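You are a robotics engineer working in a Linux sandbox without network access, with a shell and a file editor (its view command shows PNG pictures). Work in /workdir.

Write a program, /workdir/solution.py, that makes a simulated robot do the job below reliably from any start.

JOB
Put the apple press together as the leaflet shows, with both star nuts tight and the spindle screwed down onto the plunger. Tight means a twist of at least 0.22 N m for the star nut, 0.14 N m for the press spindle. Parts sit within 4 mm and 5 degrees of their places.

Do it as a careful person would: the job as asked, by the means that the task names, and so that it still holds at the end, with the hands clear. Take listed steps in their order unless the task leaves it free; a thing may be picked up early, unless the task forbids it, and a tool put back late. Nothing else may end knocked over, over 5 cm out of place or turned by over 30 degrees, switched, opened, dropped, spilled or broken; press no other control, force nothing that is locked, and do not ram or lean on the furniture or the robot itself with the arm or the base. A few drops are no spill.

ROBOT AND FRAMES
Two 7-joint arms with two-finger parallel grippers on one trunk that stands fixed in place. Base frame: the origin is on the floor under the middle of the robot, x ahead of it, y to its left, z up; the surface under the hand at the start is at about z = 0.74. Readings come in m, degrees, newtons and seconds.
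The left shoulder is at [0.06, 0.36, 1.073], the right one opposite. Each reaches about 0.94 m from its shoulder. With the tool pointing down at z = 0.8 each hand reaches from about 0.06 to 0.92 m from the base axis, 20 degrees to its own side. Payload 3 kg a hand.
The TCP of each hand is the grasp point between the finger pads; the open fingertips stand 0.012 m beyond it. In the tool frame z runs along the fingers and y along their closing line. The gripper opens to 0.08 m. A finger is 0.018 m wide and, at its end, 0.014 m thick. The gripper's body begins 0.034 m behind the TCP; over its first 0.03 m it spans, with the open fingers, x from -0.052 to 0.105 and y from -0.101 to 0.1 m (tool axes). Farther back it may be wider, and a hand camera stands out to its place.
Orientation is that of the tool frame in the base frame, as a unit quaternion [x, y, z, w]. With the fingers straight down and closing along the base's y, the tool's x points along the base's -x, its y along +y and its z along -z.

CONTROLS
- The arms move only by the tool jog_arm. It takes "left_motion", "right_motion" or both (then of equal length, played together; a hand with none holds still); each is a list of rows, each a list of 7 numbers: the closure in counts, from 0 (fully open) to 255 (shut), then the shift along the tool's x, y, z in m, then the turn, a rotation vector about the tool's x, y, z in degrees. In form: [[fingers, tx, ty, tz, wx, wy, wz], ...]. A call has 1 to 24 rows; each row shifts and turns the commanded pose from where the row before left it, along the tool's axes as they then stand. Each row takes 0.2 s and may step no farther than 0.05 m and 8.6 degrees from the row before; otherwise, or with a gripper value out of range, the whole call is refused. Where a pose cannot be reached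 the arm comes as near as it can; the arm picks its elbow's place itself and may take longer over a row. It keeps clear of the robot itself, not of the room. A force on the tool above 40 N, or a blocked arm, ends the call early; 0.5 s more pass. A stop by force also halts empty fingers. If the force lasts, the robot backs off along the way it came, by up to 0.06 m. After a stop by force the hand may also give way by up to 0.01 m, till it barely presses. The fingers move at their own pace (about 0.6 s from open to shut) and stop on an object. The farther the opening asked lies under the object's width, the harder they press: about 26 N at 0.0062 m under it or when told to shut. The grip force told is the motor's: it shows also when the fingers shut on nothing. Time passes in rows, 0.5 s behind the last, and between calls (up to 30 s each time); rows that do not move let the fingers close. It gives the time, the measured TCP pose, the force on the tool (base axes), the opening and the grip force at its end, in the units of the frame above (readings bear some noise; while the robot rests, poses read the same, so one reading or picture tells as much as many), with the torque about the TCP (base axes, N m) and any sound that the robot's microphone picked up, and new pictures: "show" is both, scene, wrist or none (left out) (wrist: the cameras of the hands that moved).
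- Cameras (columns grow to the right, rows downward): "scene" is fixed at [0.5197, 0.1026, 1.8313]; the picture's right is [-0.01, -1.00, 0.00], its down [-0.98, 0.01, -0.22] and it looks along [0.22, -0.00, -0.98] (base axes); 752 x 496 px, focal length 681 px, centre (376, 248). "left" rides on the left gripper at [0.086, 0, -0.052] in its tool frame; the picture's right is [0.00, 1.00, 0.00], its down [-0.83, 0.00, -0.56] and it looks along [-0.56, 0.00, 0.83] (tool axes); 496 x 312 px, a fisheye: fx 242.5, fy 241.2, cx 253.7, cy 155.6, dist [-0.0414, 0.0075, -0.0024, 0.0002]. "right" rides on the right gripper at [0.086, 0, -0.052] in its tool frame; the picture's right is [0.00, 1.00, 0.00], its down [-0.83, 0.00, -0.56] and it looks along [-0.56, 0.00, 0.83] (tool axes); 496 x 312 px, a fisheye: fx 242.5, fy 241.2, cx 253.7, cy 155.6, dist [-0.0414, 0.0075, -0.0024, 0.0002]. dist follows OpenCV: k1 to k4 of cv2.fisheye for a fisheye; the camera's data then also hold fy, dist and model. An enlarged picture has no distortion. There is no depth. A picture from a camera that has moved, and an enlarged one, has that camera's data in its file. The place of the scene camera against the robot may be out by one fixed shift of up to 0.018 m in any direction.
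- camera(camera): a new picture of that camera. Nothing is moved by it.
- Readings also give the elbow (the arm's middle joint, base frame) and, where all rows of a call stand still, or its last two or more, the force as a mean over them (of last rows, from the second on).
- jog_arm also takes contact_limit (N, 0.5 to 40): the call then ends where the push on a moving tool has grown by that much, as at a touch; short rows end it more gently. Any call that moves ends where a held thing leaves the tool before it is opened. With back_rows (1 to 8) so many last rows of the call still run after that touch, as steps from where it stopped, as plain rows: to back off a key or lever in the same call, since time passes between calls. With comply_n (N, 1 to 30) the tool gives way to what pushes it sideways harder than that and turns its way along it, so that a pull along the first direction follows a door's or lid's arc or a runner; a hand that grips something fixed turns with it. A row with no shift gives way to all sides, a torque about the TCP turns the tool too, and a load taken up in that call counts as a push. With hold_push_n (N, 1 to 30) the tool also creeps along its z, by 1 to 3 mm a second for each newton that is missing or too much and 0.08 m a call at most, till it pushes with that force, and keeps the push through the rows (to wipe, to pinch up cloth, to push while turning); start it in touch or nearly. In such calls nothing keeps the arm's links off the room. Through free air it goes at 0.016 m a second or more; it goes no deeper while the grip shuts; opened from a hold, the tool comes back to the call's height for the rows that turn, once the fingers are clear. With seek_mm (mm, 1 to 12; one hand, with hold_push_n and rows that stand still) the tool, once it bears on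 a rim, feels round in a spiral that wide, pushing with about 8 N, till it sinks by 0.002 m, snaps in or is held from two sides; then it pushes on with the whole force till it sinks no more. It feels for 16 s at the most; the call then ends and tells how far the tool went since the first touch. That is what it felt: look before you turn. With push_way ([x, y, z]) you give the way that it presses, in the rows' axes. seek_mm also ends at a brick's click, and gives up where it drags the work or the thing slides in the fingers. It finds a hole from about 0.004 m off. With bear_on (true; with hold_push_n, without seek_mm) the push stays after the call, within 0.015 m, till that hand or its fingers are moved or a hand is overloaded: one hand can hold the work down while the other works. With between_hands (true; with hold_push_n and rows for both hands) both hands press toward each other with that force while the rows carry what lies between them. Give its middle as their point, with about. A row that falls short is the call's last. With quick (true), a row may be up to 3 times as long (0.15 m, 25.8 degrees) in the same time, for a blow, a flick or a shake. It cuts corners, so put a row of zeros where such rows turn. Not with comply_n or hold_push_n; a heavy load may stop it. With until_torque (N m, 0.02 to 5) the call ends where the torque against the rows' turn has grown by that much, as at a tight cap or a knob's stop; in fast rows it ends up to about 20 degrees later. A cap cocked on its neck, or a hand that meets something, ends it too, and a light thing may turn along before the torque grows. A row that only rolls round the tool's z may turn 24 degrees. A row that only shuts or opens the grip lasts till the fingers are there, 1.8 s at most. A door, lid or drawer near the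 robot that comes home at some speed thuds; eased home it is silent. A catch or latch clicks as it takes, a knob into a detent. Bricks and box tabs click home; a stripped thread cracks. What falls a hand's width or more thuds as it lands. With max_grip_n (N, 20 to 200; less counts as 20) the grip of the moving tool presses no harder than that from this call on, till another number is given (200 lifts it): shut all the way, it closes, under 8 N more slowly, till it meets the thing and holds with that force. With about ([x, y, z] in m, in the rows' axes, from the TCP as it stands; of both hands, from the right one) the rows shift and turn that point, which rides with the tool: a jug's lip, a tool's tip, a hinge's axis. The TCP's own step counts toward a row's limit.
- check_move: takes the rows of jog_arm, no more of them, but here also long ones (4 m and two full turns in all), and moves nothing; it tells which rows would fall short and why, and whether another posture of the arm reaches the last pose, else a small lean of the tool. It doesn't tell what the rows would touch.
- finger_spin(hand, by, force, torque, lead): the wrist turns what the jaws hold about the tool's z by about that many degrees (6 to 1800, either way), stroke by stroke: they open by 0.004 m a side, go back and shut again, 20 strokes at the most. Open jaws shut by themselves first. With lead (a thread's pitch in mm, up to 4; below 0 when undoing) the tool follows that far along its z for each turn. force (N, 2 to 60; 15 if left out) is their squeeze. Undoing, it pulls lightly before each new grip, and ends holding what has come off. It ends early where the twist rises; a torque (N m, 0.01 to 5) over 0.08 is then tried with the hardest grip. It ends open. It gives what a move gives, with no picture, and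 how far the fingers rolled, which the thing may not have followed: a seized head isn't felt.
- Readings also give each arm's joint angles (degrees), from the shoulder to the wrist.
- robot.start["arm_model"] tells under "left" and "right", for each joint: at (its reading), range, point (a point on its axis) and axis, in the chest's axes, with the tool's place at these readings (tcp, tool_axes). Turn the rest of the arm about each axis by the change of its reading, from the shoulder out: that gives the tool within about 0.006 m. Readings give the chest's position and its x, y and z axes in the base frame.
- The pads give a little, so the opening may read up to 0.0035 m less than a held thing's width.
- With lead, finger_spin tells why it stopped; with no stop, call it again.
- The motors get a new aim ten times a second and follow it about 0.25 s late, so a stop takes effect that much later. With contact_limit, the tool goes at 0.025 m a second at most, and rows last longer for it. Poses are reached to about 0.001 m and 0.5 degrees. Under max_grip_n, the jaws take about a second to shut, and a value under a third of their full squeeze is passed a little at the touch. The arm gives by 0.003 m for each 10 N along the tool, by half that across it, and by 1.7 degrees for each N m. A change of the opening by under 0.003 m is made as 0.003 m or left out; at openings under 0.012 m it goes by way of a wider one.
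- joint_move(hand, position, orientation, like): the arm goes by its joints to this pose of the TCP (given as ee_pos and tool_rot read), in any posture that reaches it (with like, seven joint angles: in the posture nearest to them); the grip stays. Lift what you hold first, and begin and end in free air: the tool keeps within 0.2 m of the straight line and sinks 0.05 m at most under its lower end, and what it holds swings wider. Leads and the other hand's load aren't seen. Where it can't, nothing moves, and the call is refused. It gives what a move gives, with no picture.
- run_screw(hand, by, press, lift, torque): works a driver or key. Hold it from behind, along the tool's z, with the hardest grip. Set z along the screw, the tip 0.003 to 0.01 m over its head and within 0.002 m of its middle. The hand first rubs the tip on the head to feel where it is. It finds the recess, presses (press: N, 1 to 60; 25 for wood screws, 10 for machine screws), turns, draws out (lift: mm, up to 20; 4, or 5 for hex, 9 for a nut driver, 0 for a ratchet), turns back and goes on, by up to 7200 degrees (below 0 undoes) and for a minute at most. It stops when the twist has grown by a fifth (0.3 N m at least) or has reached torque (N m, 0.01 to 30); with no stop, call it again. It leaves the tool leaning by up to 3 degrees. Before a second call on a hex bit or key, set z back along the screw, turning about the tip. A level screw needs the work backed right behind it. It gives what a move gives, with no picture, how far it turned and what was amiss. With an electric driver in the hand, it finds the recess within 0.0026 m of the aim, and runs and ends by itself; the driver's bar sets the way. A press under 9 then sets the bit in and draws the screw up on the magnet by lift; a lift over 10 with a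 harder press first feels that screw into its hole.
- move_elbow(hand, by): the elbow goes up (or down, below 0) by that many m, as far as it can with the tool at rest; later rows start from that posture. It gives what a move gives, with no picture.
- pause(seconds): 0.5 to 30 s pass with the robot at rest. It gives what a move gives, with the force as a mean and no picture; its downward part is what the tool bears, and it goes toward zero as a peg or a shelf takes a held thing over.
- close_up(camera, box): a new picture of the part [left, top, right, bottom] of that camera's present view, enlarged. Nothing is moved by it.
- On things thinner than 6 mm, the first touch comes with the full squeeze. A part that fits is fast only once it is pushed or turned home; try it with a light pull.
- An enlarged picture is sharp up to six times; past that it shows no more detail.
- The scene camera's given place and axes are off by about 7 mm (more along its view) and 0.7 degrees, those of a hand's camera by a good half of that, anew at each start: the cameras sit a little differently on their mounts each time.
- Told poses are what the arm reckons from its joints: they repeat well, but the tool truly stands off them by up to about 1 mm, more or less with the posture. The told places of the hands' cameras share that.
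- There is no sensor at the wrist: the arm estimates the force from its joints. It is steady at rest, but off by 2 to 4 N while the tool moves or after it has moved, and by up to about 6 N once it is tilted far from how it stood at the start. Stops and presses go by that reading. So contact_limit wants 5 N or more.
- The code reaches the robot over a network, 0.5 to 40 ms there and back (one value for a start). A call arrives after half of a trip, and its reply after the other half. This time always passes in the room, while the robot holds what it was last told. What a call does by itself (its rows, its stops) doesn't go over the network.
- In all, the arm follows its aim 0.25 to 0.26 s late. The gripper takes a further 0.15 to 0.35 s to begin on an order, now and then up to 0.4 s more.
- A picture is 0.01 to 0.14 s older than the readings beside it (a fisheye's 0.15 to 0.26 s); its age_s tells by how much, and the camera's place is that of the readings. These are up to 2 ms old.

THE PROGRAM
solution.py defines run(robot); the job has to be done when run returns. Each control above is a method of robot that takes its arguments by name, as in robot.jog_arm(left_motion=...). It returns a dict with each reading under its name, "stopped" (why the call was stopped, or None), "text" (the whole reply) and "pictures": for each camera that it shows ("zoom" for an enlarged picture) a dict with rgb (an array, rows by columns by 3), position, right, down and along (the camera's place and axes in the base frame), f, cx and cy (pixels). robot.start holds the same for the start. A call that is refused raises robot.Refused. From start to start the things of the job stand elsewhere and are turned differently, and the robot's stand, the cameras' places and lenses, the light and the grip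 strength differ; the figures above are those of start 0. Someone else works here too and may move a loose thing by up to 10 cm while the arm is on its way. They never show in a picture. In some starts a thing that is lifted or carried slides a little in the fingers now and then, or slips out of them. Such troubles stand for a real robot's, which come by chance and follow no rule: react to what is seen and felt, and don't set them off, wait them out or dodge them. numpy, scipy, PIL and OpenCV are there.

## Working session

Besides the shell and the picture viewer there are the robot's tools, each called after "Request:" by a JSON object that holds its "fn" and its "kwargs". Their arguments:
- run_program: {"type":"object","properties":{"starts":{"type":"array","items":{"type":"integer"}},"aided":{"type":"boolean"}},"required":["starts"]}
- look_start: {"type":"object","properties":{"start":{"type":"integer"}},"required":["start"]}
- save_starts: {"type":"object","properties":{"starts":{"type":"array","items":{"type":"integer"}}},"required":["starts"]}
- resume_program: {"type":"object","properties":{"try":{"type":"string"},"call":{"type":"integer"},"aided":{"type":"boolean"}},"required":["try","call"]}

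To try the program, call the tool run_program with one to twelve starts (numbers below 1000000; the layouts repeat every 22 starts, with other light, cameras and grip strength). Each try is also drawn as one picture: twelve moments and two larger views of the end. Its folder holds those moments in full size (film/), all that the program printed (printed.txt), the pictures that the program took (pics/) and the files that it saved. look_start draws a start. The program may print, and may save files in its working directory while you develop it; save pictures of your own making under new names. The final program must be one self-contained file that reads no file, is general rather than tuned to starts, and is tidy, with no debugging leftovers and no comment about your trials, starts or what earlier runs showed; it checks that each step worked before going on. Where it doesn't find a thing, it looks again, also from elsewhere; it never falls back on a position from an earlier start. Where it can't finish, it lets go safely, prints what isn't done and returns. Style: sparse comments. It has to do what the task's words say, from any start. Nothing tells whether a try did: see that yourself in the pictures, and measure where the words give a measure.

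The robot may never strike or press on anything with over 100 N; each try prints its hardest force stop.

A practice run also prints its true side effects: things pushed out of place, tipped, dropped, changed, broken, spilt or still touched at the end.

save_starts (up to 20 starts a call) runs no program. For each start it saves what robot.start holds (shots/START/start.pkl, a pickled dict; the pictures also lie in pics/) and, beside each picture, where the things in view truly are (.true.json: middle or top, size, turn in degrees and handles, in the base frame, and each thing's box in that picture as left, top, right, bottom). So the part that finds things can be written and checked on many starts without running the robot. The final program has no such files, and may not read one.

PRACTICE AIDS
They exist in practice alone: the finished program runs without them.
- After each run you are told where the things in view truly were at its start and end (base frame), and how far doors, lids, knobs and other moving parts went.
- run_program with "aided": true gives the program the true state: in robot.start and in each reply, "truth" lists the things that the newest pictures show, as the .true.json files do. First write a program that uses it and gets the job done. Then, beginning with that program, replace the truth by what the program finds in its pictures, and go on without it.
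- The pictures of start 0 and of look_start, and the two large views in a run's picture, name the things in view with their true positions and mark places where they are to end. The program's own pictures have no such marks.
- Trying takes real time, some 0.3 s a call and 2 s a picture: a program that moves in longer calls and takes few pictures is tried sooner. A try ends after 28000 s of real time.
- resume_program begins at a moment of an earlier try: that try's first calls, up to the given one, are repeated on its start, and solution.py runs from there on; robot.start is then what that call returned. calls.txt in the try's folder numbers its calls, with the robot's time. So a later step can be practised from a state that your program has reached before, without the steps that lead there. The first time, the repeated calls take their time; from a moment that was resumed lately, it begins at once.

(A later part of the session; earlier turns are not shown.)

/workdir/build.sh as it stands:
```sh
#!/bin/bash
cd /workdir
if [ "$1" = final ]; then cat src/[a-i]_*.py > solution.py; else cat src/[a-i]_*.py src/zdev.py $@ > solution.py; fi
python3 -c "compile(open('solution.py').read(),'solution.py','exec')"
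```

```bash
cd /workdir && cat src/i_job.py
```

```text
# ---------------------------------------------------------------- the job

ATTEMPTS = 8
# Where a part is tried when it does not go in, in units of its play.
OFFSETS = [(0, 0), (0, 0)] + [(r * np.cos(a), r * np.sin(a)) for r in (1, 2) for a in np.radians([0, 180, 60, 240, 120, 300])]
# A part that is set down at this lean tips onto its side.
TIPPING = 107


def offset(part, seat):
    """How far a part is beside and above a seat, and how far it leans."""
    pose = max((part.pose @ end for end in part.ends), key=lambda p: p.axis[2])
    return norm((pose.p - seat.p)[:2]), pose.p[2] - seat.p[2], pose.lean


def sits(part):
    beside, above, lean = offset(part, part.seat)
    if part.thread and -part.thread.travel - 0.0025 < above < -0.0025:
        return beside < 0.008 and lean < 10
    twist = abs(wrap(part.pose.yaw - part.seat.yaw, 180)) if part.shape is BEAM else 0
    return beside < 0.0028 and abs(above) < 0.0025 and max(lean, twist) < 4.5


def squared(part, pose, seat):
    """The seat, turned about its axis as little as the part allows from the given pose."""
    R = swing(pose.axis, seat.axis) @ pose.R
    if part.shape is BEAM:
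        R = turn(seat.axis * np.radians(wrap(seat.yaw - heading(R[:, 0]), 180))) @ R
    return Pose(seat.p, R)


class Job(Bench):
    def __init__(self, robot):
        super().__init__(robot)
        base = self.base
        self.undone = [
            ('dish on the base', self.install, [self.dish], base, [0, 0, PLATE]),
            ('cage in the dish', self.install, [self.cage], base, [0, 0, PLATE + 0.004]),
            ('plunger in the cage', self.install, [self.plunger], base, [0, 0, PLATE + 0.0095]),
            *[('spacer tube on its rod', self.install, self.tubes, base, [x, 0, PLATE]) for x in ENDS],
            ('cross beam on the tubes', self.install, [self.beam], base, [0, 0, 0.15]),
            *[('star nut tight', self.fasten, self.nuts, base, [x, 0, 0.181]) for x in ENDS],
            ('spindle screwed down', self.fasten, [self.spindle], self.beam, [0, 0, 0.004])]

    def assemble(self):
        self.persist(self.calibrate)
        while self.undone:
            self.persist(*self.undone[0][1:])
            del self.undone[0]

    def attempt(self, action, *details):
        try:
            action(*details)
        except (Trouble, self.robot.Refused) as trouble:
            print('trouble:', trouble)
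            return False
        return True

    def persist(self, action, *details):
        for _ in range(ATTEMPTS):
            if self.attempt(action, *details):
                return
            self.recover()
        raise GiveUp('too many attempts failed')

    # Choosing.

    def workable(self, pairs):
        """The cheapest plan between one of the pairs of sites that the arm's joints allow."""
        for _ in range(15):
            plan = min((plan for pair in pairs for plan in transfers(self.arms, *pair)), key=first, default=None)
            if not plan:
                break
            for arm in self.arms:
                if arm.wound or arm is not plan.arm:
                    self.park(arm)
            if plan.arm.can_pass(*itinerary(plan)):
                return plan
            if plan.arm.can_pass(*itinerary(plan)[:3]):
                plan.target.bar(plan.arm, plan.place)
            else:
                plan.source.bar(plan.arm, plan.pick)
        return None

    def spots(self, part, near, lean):
        """Free resting poses on the part of the table where the kit was laid out, nearest first."""
        low, high = self.area
        places = sorted(grid(span(low[0], high[0], 0.04), span(low[1], high[1], 0.04), [TABLE]), key=lambda p: norm(p - near))
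        yaws = range(0, 360, 30) if lean % 180 or part.shape is BEAM else [0]
        bodies = (Thing(part.shape, resting(part.shape, rz(yaw) @ ry(lean)).moved(place)) for place in places for yaw in yaws)
        free = (b.pose for b in bodies if (b.surface[:, :2] > low).all() and spare(b, self.things(part)) > 0.025)
        return itertools.islice(free, 120)

    def relay(self, source, goals):
        """A plan to a spot from which the goals are fewer moves away; else to one where the part lies more upright."""
        part, midway = source.part, (source.pose.p + goals[0].pose.p) / 2 - [0.1, 0, 0]

        def sites(lean):
            return (Site(part, spot, source.things) for spot in self.spots(part, midway, lean))

        def leads_on(site):
            site.cost = min([plan.cost for goal in goals for plan in transfers(self.arms, site, goal)], default=0.0)
            return site.cost > 0

        for lean in part.leans[:1 + (source.pose.lean > 60)]:
            useful = list(itertools.islice(filter(leads_on, sites(lean)), 8 if lean else 4))
            plan = self.workable([(source, site) for site in useful])
            if plan:
                return plan
            goals = goals + useful
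        spots = (site for lean in (*part.leans[1:2], TIPPING) if lean < source.pose.lean - 10 for site in sites(lean))
        return next(filter(None, (self.workable([(source, site)]) for site in spots)), None)

    def choose(self, parts, seat):
        """A plan that brings one of the parts to the seat, or at least nearer to that."""
        options = []
        for part in parts:
            others = self.things(part)
            # A tube may slide the last bit down its rod by itself, where the hand cannot follow.
            targets = [Site(part, seat.raised(short), others, part.entry + HOVER - short, 10 * short)
                       for short in ((0, 0.02, 0.036) if part.shape is TUBE else (0,))]
            ends = [part.pose @ end for end in part.ends]
            options += [(Site(part, pose, others), targets) for pose in ends if pose.lean < 120 or len(ends) == 1]
        plan = self.workable([(source, target) for source, targets in options for target in targets])
        for source, targets in options:
            plan = plan or self.relay(source, targets)
        if not plan:
            for part in parts:
                part.lose()
            raise Trouble(f'no way to bring the {parts[0].name} to its place')
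        return plan

    # Handling.

    def spot_check(self, arm, part):
        """See from the hand whether a part is where it was; returns how far it is off."""
        before = part.middle
        trial = Thing(part.shape, part.pose)
        if fit([arm.look(part.surface, 0.04)], trial, part.slack(), (), self.things(part), CLOSE_REACHES) < FAINT:
            part.lose()
            raise Trouble(f'the {part.name} is not where it was')
        part.pose = trial.pose
        return norm(part.middle - before)

    def come_to(self, arm, part, grasp, tool):
        """Bring the open fingers about a part."""
        aimed_at = part.pose.local(tool.p)
        self.travel(arm, backed(tool, grasp.standoff), grasp.opening)
        for step, limit, leeway in ((0.008, 8, 0.012), (0.002, 6, 0.006)):
            if self.spot_check(arm, part) > leeway:
                raise Trouble(f'the {part.name} has moved')
            goal, arm.aim = Pose(part.pose.at(aimed_at), tool.R), Pose(arm.pose.p, arm.aim.R)
            if step > 0.005:
                arm.move(backed(goal, grasp.standoff))
            if norm(goal.p - arm.aim.p) > 0.001 and arm.feel(goal, step, limit) and norm(goal.p - arm.pose.p) > 0.003:
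                part.lose()
                raise Trouble(f'the fingers met something at the {part.name}')

    def pick(self, plan):
        arm, part, grasp = plan.arm, plan.source.part, plan.grasp
        part.pose = min((part.pose @ end for end in part.ends), key=lambda pose: norm(pose.p - plan.source.pose.p))
        self.come_to(arm, part, grasp, plan.pick)
        if not arm.can_pass(*itinerary(plan)[2:]):
            raise Trouble(f'the {arm.side} arm cannot carry the {part.name} from this posture')
        arm.set_opening(0)
        if abs(arm.width - grasp.width) > min(0.005, 0.6 * grasp.width):
            arm.set_opening(grasp.opening)
            part.lose()
            raise Trouble(f'the {part.name} was not gripped')
        arm.load, arm.grasp, arm.grip = part, grasp, arm.pose.inverse() @ part.pose
        clear = height(part) + plan.source.rise
        for _ in range(3):
            if arm.move(arm.aim.raised(clear - height(part)), 0.008):
                self.let_go(arm)
                raise Trouble(f'the {part.name} does not come free')
            slid = self.measure(arm, [arm.look(part.surface)])
            pads = part.pose.local(arm.pose.at([[0, side * (arm.width / 2 - 0.002), 0] for side in (-1, 1)]))
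            if slid > 0.006 and part.shape.distance(pads).max() > 0.002:
                self.let_go(arm)
                raise Trouble(f'the {part.name} has slid to the fingertips')
            if height(part) > clear - 0.006:
                break

    def lower(self, arm, goal, start, beyond=0.004):
        """Lower the load from start above the goal till it bears on something."""
        for stop, step in ((start - 0.012, 0.002), (0.008, 0.005), (-beyond, 0.002)):
            if -beyond <= stop < arm.aim.p[2] - goal.p[2] and arm.feel(goal.raised(stop), step):
                break

    def release(self, arm):
        arm.load = None
        arm.set_opening(arm.grasp.opening)
        if arm.move(backed(arm.aim, arm.grasp.standoff), 0.01):
            raise Trouble('the open hand is caught')

    def put_down(self, arm, tool):
        part = arm.load
        tool = tool.raised(-height(Thing(part.shape, tool @ arm.grip)))
        self.travel(arm, tool.raised(0.035))
        self.lower(arm, tool, 0.035, 0.008)
        part.pose, part.quality = part.pose.raised(-height(part)), 0.0
        self.release(arm)
        if part.pose.lean > 3:
            part.lose()

    def views_of(self, part, arms):
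        views = [arm.look(part.surface) for arm in arms]
        if part.shape in (TUBE, BEAM):
            mouths = [[x, 0, 0] for x in ENDS] if part.shape is BEAM else [[0, 0, 0]]
            views += [arms[-1].look(part.pose.at(mouth), 0.05) for mouth in mouths]
        return views

    def insert(self, plan):
        """Line the held part up with its seat, lower it in and let go."""
        arm, part, target = plan.arm, plan.arm.load, plan.target.pose
        hover = plan.target.rise
        brink = hover - HOVER + 0.005

        def lined_up():
            return squared(part, plan.place @ arm.grip, target) @ arm.grip.inverse()

        self.travel(arm, lined_up().raised(hover))
        stops = [lined_up().raised(h) for h in span(0, hover, 0.04)] + [backed(lined_up(), arm.grasp.standoff)]
        self.watch([arm.other], part, (arm.pose @ CAMERA).p, stops)
        for x, y in OFFSETS:
            self.measure(arm, self.views_of(part, (arm, arm.other)), [part.support])
            goal = lined_up().moved(part.play * np.array([x, y, 0]))
            if min(room(arm, goal.raised(h), arm.width, self.things(part)) for h in span(0, brink, 0.025)) < -0.004:
                raise Trouble(f'the {part.name} sits too far askew in the hand')
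            if not arm.can_pass(goal.raised(brink), goal):
                raise Trouble(f'the {arm.side} arm cannot lower the {part.name} from this posture')
            arm.settle(goal.raised(brink), arm.grip.p)
            self.lower(arm, goal, brink, 0.004 * (target.p[2] == part.seat.p[2]))
            if offset(part, target)[1] < min(part.entry / 2, 0.008):
                break
            arm.move(goal.raised(hover), 0.006)
        else:
            raise Trouble(f'the {part.name} does not go in')
        part.pose = squared(part, part.pose, part.seat)
        self.release(arm)
        self.inspect(part, self.views_of(part, (arm, arm.other)))

    def inspect(self, part, views):
        trial, support = Thing(part.shape, part.pose), part.support
        quality = fit(views, trial, [0.002] * 3 + [0.02] * 3, [support], self.things(part, support), CLOSE_REACHES, DRIFT)
        part.pose = trial.pose
        if quality < FAINT or not sits(part):
            part.lose()
            raise Trouble(f'the {part.name} is not seen to sit right')

    def install(self, parts, support, place):
        """Bring one of the parts to its seat; returns that part."""
        loose = [part for part in parts if not part.seated]
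        for part in loose:
            part.support, part.place = support, place
        for _ in range(6):
            if not any(part.pose and sits(part) for part in loose):
                self.survey(loose)
            seat = loose[0].seat
            for part in loose:
                if part.pose and sits(part):
                    pose = max((part.pose @ end for end in part.ends), key=lambda p: p.axis[2])
                    part.pose = squared(part, pose, Pose([*pose.p[:2], pose.p[2] if part.thread else seat.p[2]], seat.R))
                    part.seated = True
                    return part
            if self.beam in loose and self.beam.pose.lean > 60:
                self.topple(self.beam)
                continue
            plan = self.choose([part for part in loose if part.pose], seat)
            plan.grasp.cost += 0.35  # should this fail, another grasp gets its turn
            self.pick(plan)
            if norm((plan.target.pose.p - seat.p)[:2]) < 0.001:
                self.insert(plan)
            else:
                self.put_down(plan.arm, plan.place)
        raise Trouble(f'the {parts[0].name} has not reached its place')

    def fasten(self, parts, support, place):
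        """Set a threaded part in its place, unless it is there already, and screw it tight."""
        started = [part for part in parts if part.seated and part.place == place]
        if started:
            self.follow_base(self.take_stations(STATIONS[0]))
        part = started[0] if started else self.install(parts, support, place)
        grasp = part.grasps[0]
        site = Site(part, part.pose, self.things(part), 0)
        (_, tool), arm = min(((site.access(arm, grasp), arm) for arm in self.arms), key=lambda option: option[0][0])
        if not tool:
            raise GiveUp(f'neither hand can turn the {part.name}')
        self.park(arm.other)
        self.come_to(arm, part, grasp, tool)
        for spins in range(8):
            firm = arm.spin(part.thread.pitch)
            depth = self.follow_thread(arm, part)
            if firm and depth > part.thread.travel - 0.0015:
                self.nip_up(arm, part)
                arm.move(backed(arm.aim, grasp.standoff), 0.01)
                return
            if spins and depth < 0.002:
                part.lose()
                raise Trouble(f'the {part.name} does not take its thread')
        raise Trouble(f'the {part.name} does not come tight')

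    def follow_thread(self, arm, part):
        """See how a part stands on its thread and centre the open fingers on it; returns how far down it has come."""
        if norm((arm.pose.p - part.pose.p)[:2]) > 0.008:
            raise Trouble(f'the fingers have come off the {part.name}')
        view = arm.look(part.surface, 0.04)
        screens = self.things(part, part.support)
        seeds = [Pose(part.seat.p, rz(yaw)) for yaw in range(0, part.thread.sector, 6)]
        rated = [(0.0, None)]
        for _, pose in scan([view], part.shape, seeds, grid([0], [0], span(-0.015, 0.004, 0.001)), 0.001, self.things(part))[:3]:
            trial = Thing(part.shape, pose)
            slack = [0.0005, 0.0005, 0.003, 0.01, 0.01, 0.1]
            rated.append((fit([view], trial, slack, [part.support], screens, CLOSE_REACHES, DRIFT), trial.pose))
        quality, pose = max(rated, key=first)
        if quality < FAINT:
            part.lose()
            raise Trouble(f'the {part.name} is not seen on its thread')
        part.pose = Pose([*part.seat.p[:2], pose.p[2]], rz(pose.yaw))
        arm.opening = part.grasps[0].opening
        arm.move(Pose(part.pose.at(part.grasps[0].pose.p) - view.shift, swing(arm.aim.axis, -UP) @ arm.aim.R), 0.005)
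        return part.seat.p[2] - part.pose.p[2]

    def nip_up(self, arm, part):
        """Turn a firm knob a little further, with the pads on the flanks of its lobes, unless they keep slipping."""
        _, _, sector, left, squeeze = part.thread
        for _ in range(3):
            before = part.pose.yaw
            back = (before + sector / 4 - heading(arm.aim.R[:, 1])) % (sector / 2)
            arm.wrench(back, np.clip(left + 6, 12, 24), squeeze)
            self.follow_thread(arm, part)
            left -= wrap(before - part.pose.yaw, sector)
            if left < 3:
                break

    # Getting out of trouble.

    def topple(self, beam):
        """Push a beam that lies on its side over onto its foot, with a finger on either side of its boss."""
        way, opening, options = -unit(beam.pose.axis * [1, 1, 0]), 0.05, []
        start = np.r_[beam.middle[:2], TABLE + 0.039] - 0.026 * way
        for arm, tilt, roll in itertools.product(self.arms, (0, 20, -20), (0, 180)):
            tool = Pose(start, orient(heading(way), tilt, roll))
            stops = [tool.raised(0.06), tool, tool.moved(0.042 * way)]
            if all(arm.reaches(stop) and room(arm, stop, opening, self.things(beam)) > 0 for stop in stops):
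                options.append((arm.strain(tool) + abs(tilt) / 50, arm, stops))
        if not options:
            beam.lose()
            raise Trouble('the cross beam cannot be righted where it lies')
        _, arm, (above, behind, beyond) = min(options, key=first)
        self.park(arm.other)
        self.travel(arm, above, opening)
        beam.lose()
        if not arm.feel(behind, 0.005):
            arm.feel(beyond, 0.004, 10)
        arm.move(arm.aim.raised(0.06), 0.01)

    def set_aside(self, arm):
        """Put the held part on a free spot, however it sits in the hand."""
        part = arm.load
        others = self.things(part)
        self.measure(arm, [arm.look(part.surface)])
        for lean in part.leans[:1 if part is self.beam else None]:
            for spot in self.spots(part, part.middle, lean):
                poses = [squared(part, part.pose, spot)] + [spot @ spin for spin in part.spins]
                tool = access(arm, arm.grasp, [pose @ arm.grip.inverse() for pose in poses], 0.03, others)[1]
                if tool and arm.can_pass(tool.raised(0.035), tool):
                    return self.put_down(arm, tool)
        raise Trouble(f'no place to put the {part.name}')

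    def let_go(self, arm):
        """Lower the load where it is till it bears, and open."""
        part = arm.load
        arm.feel(arm.aim.raised(-height(part) - 0.005), 0.004)
        part.lose()
        self.release(arm)

    def draw_back(self, arm):
        if room(arm, arm.pose, OPEN, self.things()) < 0.02 or arm.pose.p[2] < TABLE + 0.24:
            if arm.opening < 0.0015 < arm.width:
                arm.set_opening(min(arm.width + 0.024, OPEN))
            arm.feel(backed(arm.aim, 0.05), 0.005, 10)

    def recover(self):
        """Empty the hands and draw them back."""
        for arm in self.arms:
            for remedy in (self.set_aside, self.let_go):
                if arm.load:
                    self.attempt(remedy, arm)
            if not arm.load:
                self.attempt(self.draw_back, arm)


def run(robot):
    job = Job(robot)
    try:
        job.assemble()
    except GiveUp as reason:
        print(f'stopped, as {reason}; not done: ' + ', '.join(step[0] for step in job.undone))
        job.recover()
    for arm in job.arms:
        job.attempt(job.park, arm)
```

```bash
cd /workdir && cat src/g_plan.py && cat cover.py
```

```text
# ---------------------------------------------------------------- planning

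HOVER = 0.028
Plan = collections.namedtuple('Plan', 'cost arm grasp source target pick place')


def cheapest(options):
    return sorted(options, key=first)


def spare(body, things):
    return min([body.gap(thing) for thing in things], default=0.04)


def height(body):
    return body.surface[:, 2].min() - TABLE


def room(arm, tool, width, things, table=True):
    """How much the hand and arm have to spare at a tool pose."""
    least = np.inf
    for link, margin in zip(arm.links(tool, width), (0.001, 0.005, 0.005, 0.008, 0.012)):
        least = min(least, spare(link, things) - margin, height(link) - margin if table else np.inf)
        if least < -0.01:
            break
    return least


def access(arm, grasp, tools, rise, things):
    """Of the tools, the best one that the open hand can back out of and the shut one rise from; as (cost, tool)."""
    best = np.inf, None
    for strain, tool in cheapest((arm.strain(t), t) for t in tools if arm.reaches(t)):
        if strain + 0.02 >= best[0]:
            break
        stops = [(backed(tool, d), grasp.opening) for d in span(0, grasp.standoff, 0.02)]
        stops += [(tool.raised(h), grasp.width) for h in span(0, rise, 0.025)[1:]]
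        cost = strain if room(arm, tool, grasp.opening, []) > 0 else np.inf
        for pose, width in stops:
            if cost >= best[0]:
                break
            least = room(arm, pose, width, things, table=False) if arm.reaches(pose) else -1
            cost = max(cost, strain + 40 * max(0.012 - least, 0)) if least > 0 else np.inf
        if cost < best[0] and any(room(arm, tool.raised(h), grasp.opening, things, False) < 0 for h in (0.08, 0.12, 0.16)):
            cost += 0.6
        best = min(best, (cost, tool), key=first)
    return best


def lift(part, pose, things):
    """How far a part has to rise to be free."""
    return next((h for h in span(0.03, 0.24, 0.01) if spare(Thing(part.shape, pose.raised(h)), things) > 0.006), 0.24)


class Site:
    """A part at a pose among other things, and the best access to it there for each arm and grasp."""

    def __init__(self, part, pose, things, rise=None, cost=0.0):
        if part.shape is not BEAM and 5 < pose.lean < 175:
            pose = Pose(pose.p, rz(heading(pose.axis)) @ ry(pose.lean))
        self.part, self.pose, self.things, self.cost = part, pose, things, cost
        self.rise = lift(part, pose, things) if rise is None else rise
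        self.known, self.barred = {}, []

    def access(self, arm, grasp):
        if (arm, grasp) not in self.known:
            tools = (self.pose @ spin @ grasp.pose for spin in self.part.spins)
            tools = [t for t in tools if all(a is not arm or norm(rotvec(t.R.T @ R)) > 0.2 for a, R in self.barred)]
            self.known[arm, grasp] = access(arm, grasp, tools, self.rise, self.things)
        return self.known[arm, grasp]

    def bar(self, arm, tool):
        """Rule out attitudes like that of a tool pose which the arm's joints do not allow."""
        self.barred.append((arm, tool.R))
        self.known = {key: found for key, found in self.known.items() if key[0] is not arm}


def itinerary(plan):
    pick, place, standoff = plan.pick, plan.place, plan.grasp.standoff
    return [backed(pick, standoff), pick, pick.raised(plan.source.rise),
            place.raised(plan.target.rise), place, backed(place, standoff)]


def transfers(arms, source, target):
    """The plans by which one hand takes a part from one site to another."""
    plans = []
    for grasp, arm in itertools.product(sorted(source.part.grasps, key=lambda g: g.cost), arms):
        bound = min([plan.cost for plan in plans], default=np.inf) + 0.2 - target.cost
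        if grasp.cost < bound and grasp.cost + source.access(arm, grasp)[0] < bound and target.access(arm, grasp)[1]:
            (taking, pick), (giving, place) = source.access(arm, grasp), target.access(arm, grasp)
            plans.append(Plan(grasp.cost + taking + giving + target.cost, arm, grasp, source, target, pick, place))
    return cheapest(plans)


def ways(a, b, lanes, load):
    """Corners between two points; a load is carried low as far as may be, an empty hand above all that is loose."""
    apart, start = norm((a - b)[:2]), a + UP * 0.014 * bool(load)
    found = [[]] if apart < 0.05 else []
    tracks = [[]] + [[b + (a - b) * short / apart] for short in (0.08, 0.13, 0.18) if short < apart]
    for x, y in grid(lanes, b[1] + np.array([-0.07, 0, 0.07])):
        tracks += [[(x, y)], [(x, a[1]), (x, y)]]
    for z in span(min(a[2], b[2]) if load else TABLE + 0.24, TABLE + 0.42, 0.03):
        up, over = (np.array([x, y, max(z, least + 0.014 * bool(load))]) for x, y, least in (a, b))
        found.append([up, over])
        for d in grid((-0.06, 0, 0.06), (-0.06, 0, 0.06), [0])[[1, 3, 5, 7]]:
            found += [[up, over + d], [up, over + d, b + d], [up + d, over], [a + d, up + d, over]]
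        for x in lanes:
            near, far = [x, a[1], up[2]], [x, b[1], z]
            found += [[up, far, [x, b[1], over[2]], over], [up, near, far, [x, b[1], over[2]], over]]
        for track in tracks * bool(load):
            low = [[*corner[:2], start[2]] for corner in [start, *track]]
            found.append([*low, [*low[-1][:2], over[2]], over])

    def cost(corners):
        P = np.array([a, *corners, b])
        fall = (P[1:, 2] + P[:-1, 2]) / 2 - a[2] + height(load) if load else np.zeros(len(P) - 1)
        return norm(np.diff(P, axis=0)) @ np.interp(fall, [0.045, 0.09, 0.4], [1, 6, 10])
    distinct = {np.round(corners, 3).tobytes(): corners for corners in found}.values()
    return sorted(distinct, key=cost)


def route(arm, goal, things, lanes):
    """Tool poses that lead clear of everything to the goal, or None."""
    part = arm.load
    about = arm.grip.at(part.shape.middle) if part else np.zeros(3)
    width = max(arm.width, arm.opening)
    other = arm.other.links(arm.other.pose, arm.other.width)

    def free(tool):
        least = min(room(arm, tool, width, things), room(arm, tool, width, other, table=False) - 0.012)
        if part:
            for sag, margin in ((0, 0.005), (0.018 if part.shape.bounds[1, 2] < 0.08 else 0.028, 0)):
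                body = Thing(part.shape, (tool @ arm.grip).raised(-sag))
                least = min(least, spare(body, things + other) - margin, height(body) - margin)
        return least

    ends = [(tool.p, free(tool) - 0.001) for tool in (arm.aim, goal)]
    for wanted, growth in ((0.011, 0.15), (0.002, 0.03)):
        for corners in ways(arm.aim.at(about), goal.at(about), lanes, part):
            poses = arm.sweep(arm.aim, corners, goal, about, 0.025)
            if (all(arm.spare_reach(tool) > 0.002 for tool in poses)
                    and all(free(tool) >= min(wanted, *(least + growth * norm(tool.p - p) for p, least in ends))
                            for tool in poses[len(poses) // 2::5] + poses)):
                poses = arm.sweep(arm.aim, corners, goal, about, 0.025 if part else 0.04)
                if arm.can_follow(poses):
                    return poses
    return None


def vantages(arm, subject, things, keep_clear, rival, floor):
    """Rated tool poses from which the free hand's camera sees a thing, and from another side than a rival eye."""
    toward = heading(subject.middle - arm.shoulder)
    for yaw, tilt, distance in grid(span(-60, 60, 20), (12, 28, 42), (0.2, 0.26, 0.33)):
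        tool = facing(subject.middle, distance, orient(toward + yaw, tilt))
        if not arm.reaches(tool) or min(map(height, arm.links(tool, OPEN))) < floor:
            continue
        if room(arm, tool, OPEN, things) < 0.018 or room(arm, tool, OPEN, keep_clear) < 0.02:
            continue
        eye = (tool @ CAMERA).p
        P = subject.pose.at(subject.shape.contours(subject.pose.local(eye))[::3, :3])
        hidden = np.any([thing.hides(P, eye) for thing in [subject, *things, *keep_clear[:5]]], 0).mean()
        alike = (unit(subject.middle - rival) @ unit(subject.middle - eye)) ** 2
        yield 0.5 * arm.strain(tool) + 3 * hidden + alike + 3 * distance, arm, tool
import sys
from mock import *
import random
ORDER=['dish','cage','plunger','tube','tube2','beam','nut','nut2','spindle']
def stage(j,k):
    used=[]
    for name,act,parts,support,place in j.undone[:k]:
        p=[p for p in parts if not p.seated][0]; p.support,p.place=support,place; p.pose=p.seat.raised(-p.thread.travel if p.thread else 0); p.seated=True
    del j.undone[:k]
def trial(name,lean,seed,verbose=False):
    rng=random.Random(seed); j=setup(seed%22); k=ORDER.index(name); stage(j,k); j.verbose=verbose
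    _,act,parts,support,place=j.undone[0]
    p=[p for p in parts if not p.seated][-1]
    for o in parts:
        if o is not p and not o.seated: o.seated=True
    side=1 if k<3 else -1
    while True:
        x,y,yaw=rng.uniform(0.56,0.93),0.11+side*rng.uniform(-0.15,0.45),rng.uniform(-180,180)
        R=rz(yaw)@(rx(lean) if name=='beam' else ry(lean))
        p.pose=resting(p.shape,R).moved([x,y,TABLE])
        if spare(p,j.things(p))>0.0 and p.surface[:,0].min()>0.52: break
    g=spare(p,j.things(p)); t=time.time()
    try: j.install([p],support,place); ok='ok  '
    except Trouble as e: ok='FAIL'; j.notes.append(str(e)[:28])
    print(ok,name,lean,seed,'(%.2f,%.2f) yaw %4.0f gap %s %.0fs'%(x,y,yaw,mm(g),time.time()-t),' | '.join(j.notes),flush=True)
if __name__=='__main__':
    for s in range(int(sys.argv[3]),int(sys.argv[4])): trial(sys.argv[1],int(sys.argv[2]),s,int(sys.argv[4])-int(sys.argv[3])==1)
```

```bash
cd /workdir && cat src/f_kit.py src/c_parts.py
```

```text
# ---------------------------------------------------------------- the kit

class Grasp:
    """The tool's pose in a part's frame, the opening and distance to come from, and the width it then holds."""

    def __init__(self, pose, opening, standoff, width, cost):
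        self.pose, self.opening, self.standoff, self.width, self.cost = pose, opening, standoff, width, cost


# How far a threaded part goes down, its pitch in mm, the angle between its lobes,
# how many degrees it is nipped up once it is firm, and the squeeze for that.
Thread = collections.namedtuple('Thread', 'travel pitch sector nip squeeze')


def stem_grasps(opening, standoff, width, kinds):
    """Across the part's axis; kinds are height, tilt, distance short of the axis and cost."""
    return [Grasp(backed(Pose([0, 0, z], orient(0, tilt, roll)), back), opening, standoff, width, cost)
            for z, tilt, back, cost in kinds for roll in (0, 180)]


def wall_grasps(radius, slope, width, kinds):
    """On the part's rim; kinds are height, lean along the rim and cost."""
    return [Grasp(Pose([-radius, 0, z], orient(0, slope, roll) @ ry(lean)), 0.024 + width, 0.055, width, cost)
            for z, lean, cost in kinds for roll in (90, -90) for lean in {lean, -lean}]


def resting(shape, R):
    """The pose of a shape that lies on the origin in attitude R."""
    return Pose(-(R @ shape.middle) * [1, 1, 0] - UP * (shape.surface @ R[2]).min(), R)


class Part(Thing):
    """A loose thing.

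    yaws are the turns under which it looks different, tumbles the leans at which it can lie other than upright,
    entry how far it is lowered into its place, and play how far off it may be on the way in.
    """

    def __init__(self, name, shape, yaws=(0,), tumbles=(), grasps=(), entry=0.0, play=0.0, wobble=0.003, thread=None):
        super().__init__(shape)
        self.name, self.yaws, self.leans, self.grasps = name, yaws, (0, *tumbles), grasps
        self.entry, self.play, self.wobble, self.thread = entry, play, wobble, thread
        self.spins = [Pose(R=rz(angle)) for angle in range(0, 360, 180 if shape is BEAM else 15)]
        self.ends = [Pose()] + [Pose(2 * shape.middle, rx(180))] * (shape in (TUBE, CAGE))
        self.step = np.clip(np.degrees(0.007 / shape.radius), 8, 18)
        self.last = self.support = self.place = None
        self.seated, self.quality, self.refuted, self.elusive = False, 0.0, [], False

    @property
    def seat(self):
        return self.support and self.support.pose @ Pose(self.place)

    def slack(self, askew=False):
        return [0.004] * 3 + [0.07] * 3 if askew else [0.004, 0.004, 0.0007, self.wobble, self.wobble, 0.1]

    def attitudes(self, leans):
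        """Poses on the origin with the part's axis at these leans, in all directions."""
        turns = []
        for lean in leans:
            if self.shape is BEAM and lean > 60:
                turns += [rz(yaw) @ rx(lean) for yaw in range(0, 360, 5)]
            else:
                ways = span(0, 360, self.step / max(np.sin(np.radians(lean)), 0.01))[:-1]
                turns += [rz(way) @ ry(lean) @ rz(yaw - way) for yaw in self.yaws for way in ways]
        return [resting(self.shape, R) for R in turns]

    def slants(self):
        """The leans at which it may be propped on something."""
        most = 90 if len(self.ends) > 1 else 180
        return [a for a in span(0, most, self.step)[1:-1] if min(abs(a - lean) for lean in self.leans) < 50]

    def lose(self, last=None):
        self.pose, self.last = None, last or self.pose or self.last
        self.seated, self.quality = False, 0.0


def new_dish():
    grasps = wall_grasps(0.0765, 20, 0.004, [(0.023, 0, 0), (0.024, 20, 0.6)])
    return Part('juice dish', DISH, grasps=grasps, entry=0.008, play=0.002)


def new_cage():
    grasps = wall_grasps(0.0505, 0, 0.0095, [(0.062, 0, 0), (0.069, 15, 0.6), (0.077, 30, 1.5), (0.08, 45, 2)])
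    return Part('cage', CAGE, tumbles=[90], grasps=grasps, entry=0.005, play=0.002)


def new_plunger():
    kinds = [(0.087, 0, 0, 0), (0.095, 20, 0, 0.4), (0.1, 40, 0, 0.8), (0.095, 65, 0, 1.2), (0.085, 75, 0, 1.4),
             (0.08, 90, 0, 1.5), (0.08, 105, 0, 1.5), (0.092, 120, 0, 1.6), (0.1, 135, 0, 1.8)]
    return Part('plunger', PLUNGER, tumbles=[105], grasps=stem_grasps(0.05, 0.06, 0.0335, kinds), entry=0.08, play=0.002)


def new_tube():
    kinds = [(0.098, 55, 0, 0), (0.101, 45, 0, 0.1), (0.104, 33, 0, 0.2), (0.106, 10, 0, 0.3), (0.098, 68, 0, 0.3),
             (0.113, 50, 0, 0.7), (0.098, 78, 0.005, 0.8), (0.11, 60, 0.007, 0.9)]
    lying = [(0.118, 60, 0.007, 1.4), (0.115, 78, 0.004, 1.5), (0.09, 90, 0.003, 1.6), (0.12, 90, 0.003, 1.7)]
    grasps = stem_grasps(0.045, 0.05, 0.0205, kinds) + stem_grasps(0.031, 0.04, 0.0205, lying)
    return Part('spacer tube', TUBE, tumbles=[90], grasps=grasps, entry=0.167, play=0.0012, wobble=0.015)


def new_beam():
    kinds = [(0.0145, 0, 0, 0), (0.016, 12, 0, 0.3), (0.017, 22, 0, 0.6)]
    return Part('cross beam', BEAM, range(0, 180, 5), [90], stem_grasps(0.06, 0.05, 0.036, kinds), entry=0.034, play=0.0008)


def new_nut():
    kinds = [(0.0145, 0, 0, 0), (0.016, 15, 0, 0.2), (0.0165, 28, 0, 0.4), (0.017, 40, 0, 0.7)]
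    kinds += [(0.014, tilt, 0.002, 1) for tilt in (48, 60, 75, 90, 105, 120)]
    kinds += [(0.007, tilt, 0.003, 1) for tilt in (137, 152, 180)]
    return Part('star nut', NUT, (0, 20, 40), [90, 180], stem_grasps(0.056, 0.035, 0.0355, kinds),
                entry=0.0032, play=0.0007, thread=Thread(0.009, 1.5, 60, 14, FULL_GRIP))


def new_spindle():
    kinds = [(0.087, 0, 0, 0), (0.088, 15, 0, 0.1), (0.09, 28, 0, 0.3), (0.091, 42, 0, 0.7), (0.087, 58, 0, 1),
             (0.087, 74, 0, 1.2), (0.087, 100, 0, 1.4)]
    grasps = stem_grasps(OPEN, 0.045, 0.052, kinds) + stem_grasps(0.04, 0.04, 0.012, [(0.018, 145, 0, 1.6)])
    return Part('spindle', SPINDLE, (0, 18, 36, 54), [75, 180], grasps,
                entry=0.026, play=0.0015, wobble=0.04, thread=Thread(0.012, 2, 72, 0, 20))

# Tests on log(red / green), log(green / blue) and brightness against the picture's median.
COLOURS = {
    'green': lambda rg, gb, v: (rg < 0.0) & (gb > 0.1),
    'red': lambda rg, gb, v: rg > 0.8,
    'black': lambda rg, gb, v: (v < 0.8) & (abs(rg - 0.1) < 0.2) & (gb < 0.33),
    'steel': lambda rg, gb, v: (v > 0.5) & (abs(rg - 0.1) < 0.15) & (gb < 0.33),
    'wood': lambda rg, gb, v: (gb - rg > 0.13) & (rg > 0.1) & (gb > 0.3),
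    'paper': lambda rg, gb, v: (v > 1.2) & (abs(rg - 0.1) < 0.15) & (gb < 0.33),
}
RADII = (2, 3, 5, 8, 12)

ROD_X, ROD_TOP, PLATE = 0.1025, 0.184, 0.017
PEGS, SOCKETS, BLOCK_TOP = (-0.075, -0.01, 0.01, 0.075), (-0.075, 0.075), 0.045
ENDS = (ROD_X, -ROD_X)

BASE = Shape(
    [slab(0.249, 0.159, 0, 0.0156)] + [Drum(0.00425, PLATE, 0.168, x) for x in ENDS]
    + [Drum(0.00495, 0.168, 0.183, x) for x in ENDS]
    + [Box((0.046 * a, 0.059 * a), (0.046 * b, 0.059 * b), (PLATE, 0.025)) for a in (-1, 1) for b in (-1, 1)],
    [rectangle(0.249, 0.159, 0.0156, 0.02)] + [circle(0.0039, ROD_TOP, x) for x in ENDS]
    + [circle(0.00495, 0.168, x) for x in ENDS],
    'green', rectangle(0.22, 0.13, 0.01))
BLOCK = Shape(
    [slab(0.22, 0.07, 0, BLOCK_TOP)] + [Drum(0.005, BLOCK_TOP, 0.08, x, outlined=False) for x in PEGS],
    [rectangle(0.22, 0.07, BLOCK_TOP), rectangle(0.22, 0.07, 0)],
    'wood', rectangle(0.19, 0.04, 0.035))
LEAFLET = Shape([slab(0.42, 0.297, -0.008, 0)], [rectangle(0.42, 0.297, 0)], 'paper', rectangle(0.38, 0.26, 0), 0.03)
DISH = Shape(
    [Drum(0.0695, 0, 0.03, top=0.08, wall=0.0025, outlined=False), Drum(0.069, 0, 0.0035, outlined=False),
     Drum(0.0445, 0.004, 0.0087, top=0.0415, outlined=False)],
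    [circle(0.0799, 0.0301), circle(0.0683, 0.0041), circle(0.0418, 0.0091), circle(0.0449, 0.0041)],
    'steel', circle(0.055, 0.002))
CAGE = Shape(
    [Drum(0.0546, 0, 0.084, wall=0.008)],
    [circle(0.0546, 0.0841), circle(0.0465, 0.0841), circle(0.0465, 0), circle(0.0557, 0.0718), circle(0.0557, 0.0222)],
    'wood', circle(0.05, 0.08))
PLUNGER = Shape(
    [Drum(0.044, 0, 0.013), Drum(0.0171, 0.014, 0.113)],
    [circle(0.044, 0.013), circle(0.044, 0.0005), circle(0.016, 0.1145), circle(0.0171, 0.014), circle(0.0171, 0.113)],
    'wood', circle(0.034, 0.008))
TUBE = Shape(
    [Drum(0.0103, 0, 0.133, wall=0.0045)],
    [circle(r, z) for r in (0.0103, 0.0058) for z in (0, 0.133)])
BEAM = Shape(
    [slab(0.244, 0.036, 0, 0.022), Drum(0.0148, 0.022, 0.0297)],
    [rectangle(0.244, 0.036, 0.0217), rectangle(0.244, 0.036, 0), circle(0.0148, 0.03), circle(0.0071, 0.03)]
    + [circle(0.0056, z, x) for x in ENDS for z in (0, 0.022)]
    + [line([x, y, 0], [x, y, 0.022], 5) for x in (-0.122, 0.122) for y in (-0.018, 0.018)],
    'green', np.vstack([line([0.025 * s, 0, 0.011], [0.09 * s, 0, 0.011], 7) for s in (-1, 1)]))
NUT_KNOB, SPINDLE_KNOB = Star(0.0185, 6, 0.0025, 0.0061, 0.019, 0.0222), Star(0.0277, 5, 0.0037, 0.0779, 0.0928, 0.096)
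NUT = Shape(
    [NUT_KNOB, Drum(0.01, 0, 0.006, wall=0.005)],
    NUT_KNOB.edges + [circle(0.01, 0), circle(0.005, 0)],
    'black', circle(0.009, 0.014))
SPINDLE = Shape(
    [SPINDLE_KNOB, Drum(0.0063, 0.012, 0.075), Drum(0.005, 0, 0.012)],
    SPINDLE_KNOB.edges + [circle(0.005, 0)],
    'red', circle(0.015, 0.087))

PALM = Shape([Box((-0.024, 0.024), (-0.101, 0.101), (-0.07, -0.034)), Box((-0.032, 0.032), (-0.104, 0.104), (-0.115, -0.07))])
BRACKET = Shape([Box((0, x), (-0.022, 0.022), (-0.085, z)) for x, z in ((0.078, -0.035), (0.092, -0.044), (0.106, -0.056))]
                + [Box((-0.052, 0), (-0.035, 0.035), (-0.095, -0.04))])
WRIST = Shape([Drum(0.052, -0.29, -0.115)], spacing=0.02)
FOREARM = Shape([Drum(0.065, -0.06, 0.39)], spacing=0.025)


@functools.cache
def finger_shape(width):
    solids, edges = [], []
    for s in (-1, 1):
        def y(out):
            return s * (width / 2 + out)
        solids += [Box((-0.0087, 0.0087), (y(0), y(0.014)), (-0.005, 0.0115)),
                   Box((-0.01, 0.01), (y(0.0105), y(0.028)), (-0.034, -0.0075))]
        edges += [line([0.00875, y(0.002), 0.0097], [0.00875, y(0.009), 0.0097], 8),
                  line([0.00875, y(0.0088), -0.004], [0.00875, y(0.0087), 0.008], 12),
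                  line([-0.00875, y(0.0015), -0.005], [-0.00875, y(0.0085), -0.005], 8)]
    return Shape(solids, edges, spacing=0.007)
```

```bash
cd /workdir && cp -r src src_v3 && nproc && export OMP_NUM_THREADS=1 && ./build.sh && for s in 6 11 12 19 25 29 35; do (python3 cover.py nut2 90 $s $((s+1)) 2>&1 | tail -n 1) & done; wait
```

```text
2
FAIL nut2 90 25 (0.70,-0.30) yaw  124 gap 40 15s no way to bring the star nut
FAIL nut2 90 35 (0.76,-0.19) yaw   89 gap 8 19s no way to bring the star nut
FAIL nut2 90 11 (0.73,-0.08) yaw  153 gap 25 20s no way to bring the star nut
FAIL nut2 90 29 (0.67,-0.05) yaw  -56 gap 23 20s no way to bring the star nut
FAIL nut2 90 12 (0.74,-0.13) yaw   60 gap 2 20s no way to bring the star nut
FAIL nut2 90 6 (0.66,0.26) yaw   59 gap 26 22s no way to bring the star nut
FAIL nut2 90 19 (0.67,0.17) yaw  -86 gap 7 22s no way to bring the star nut
```

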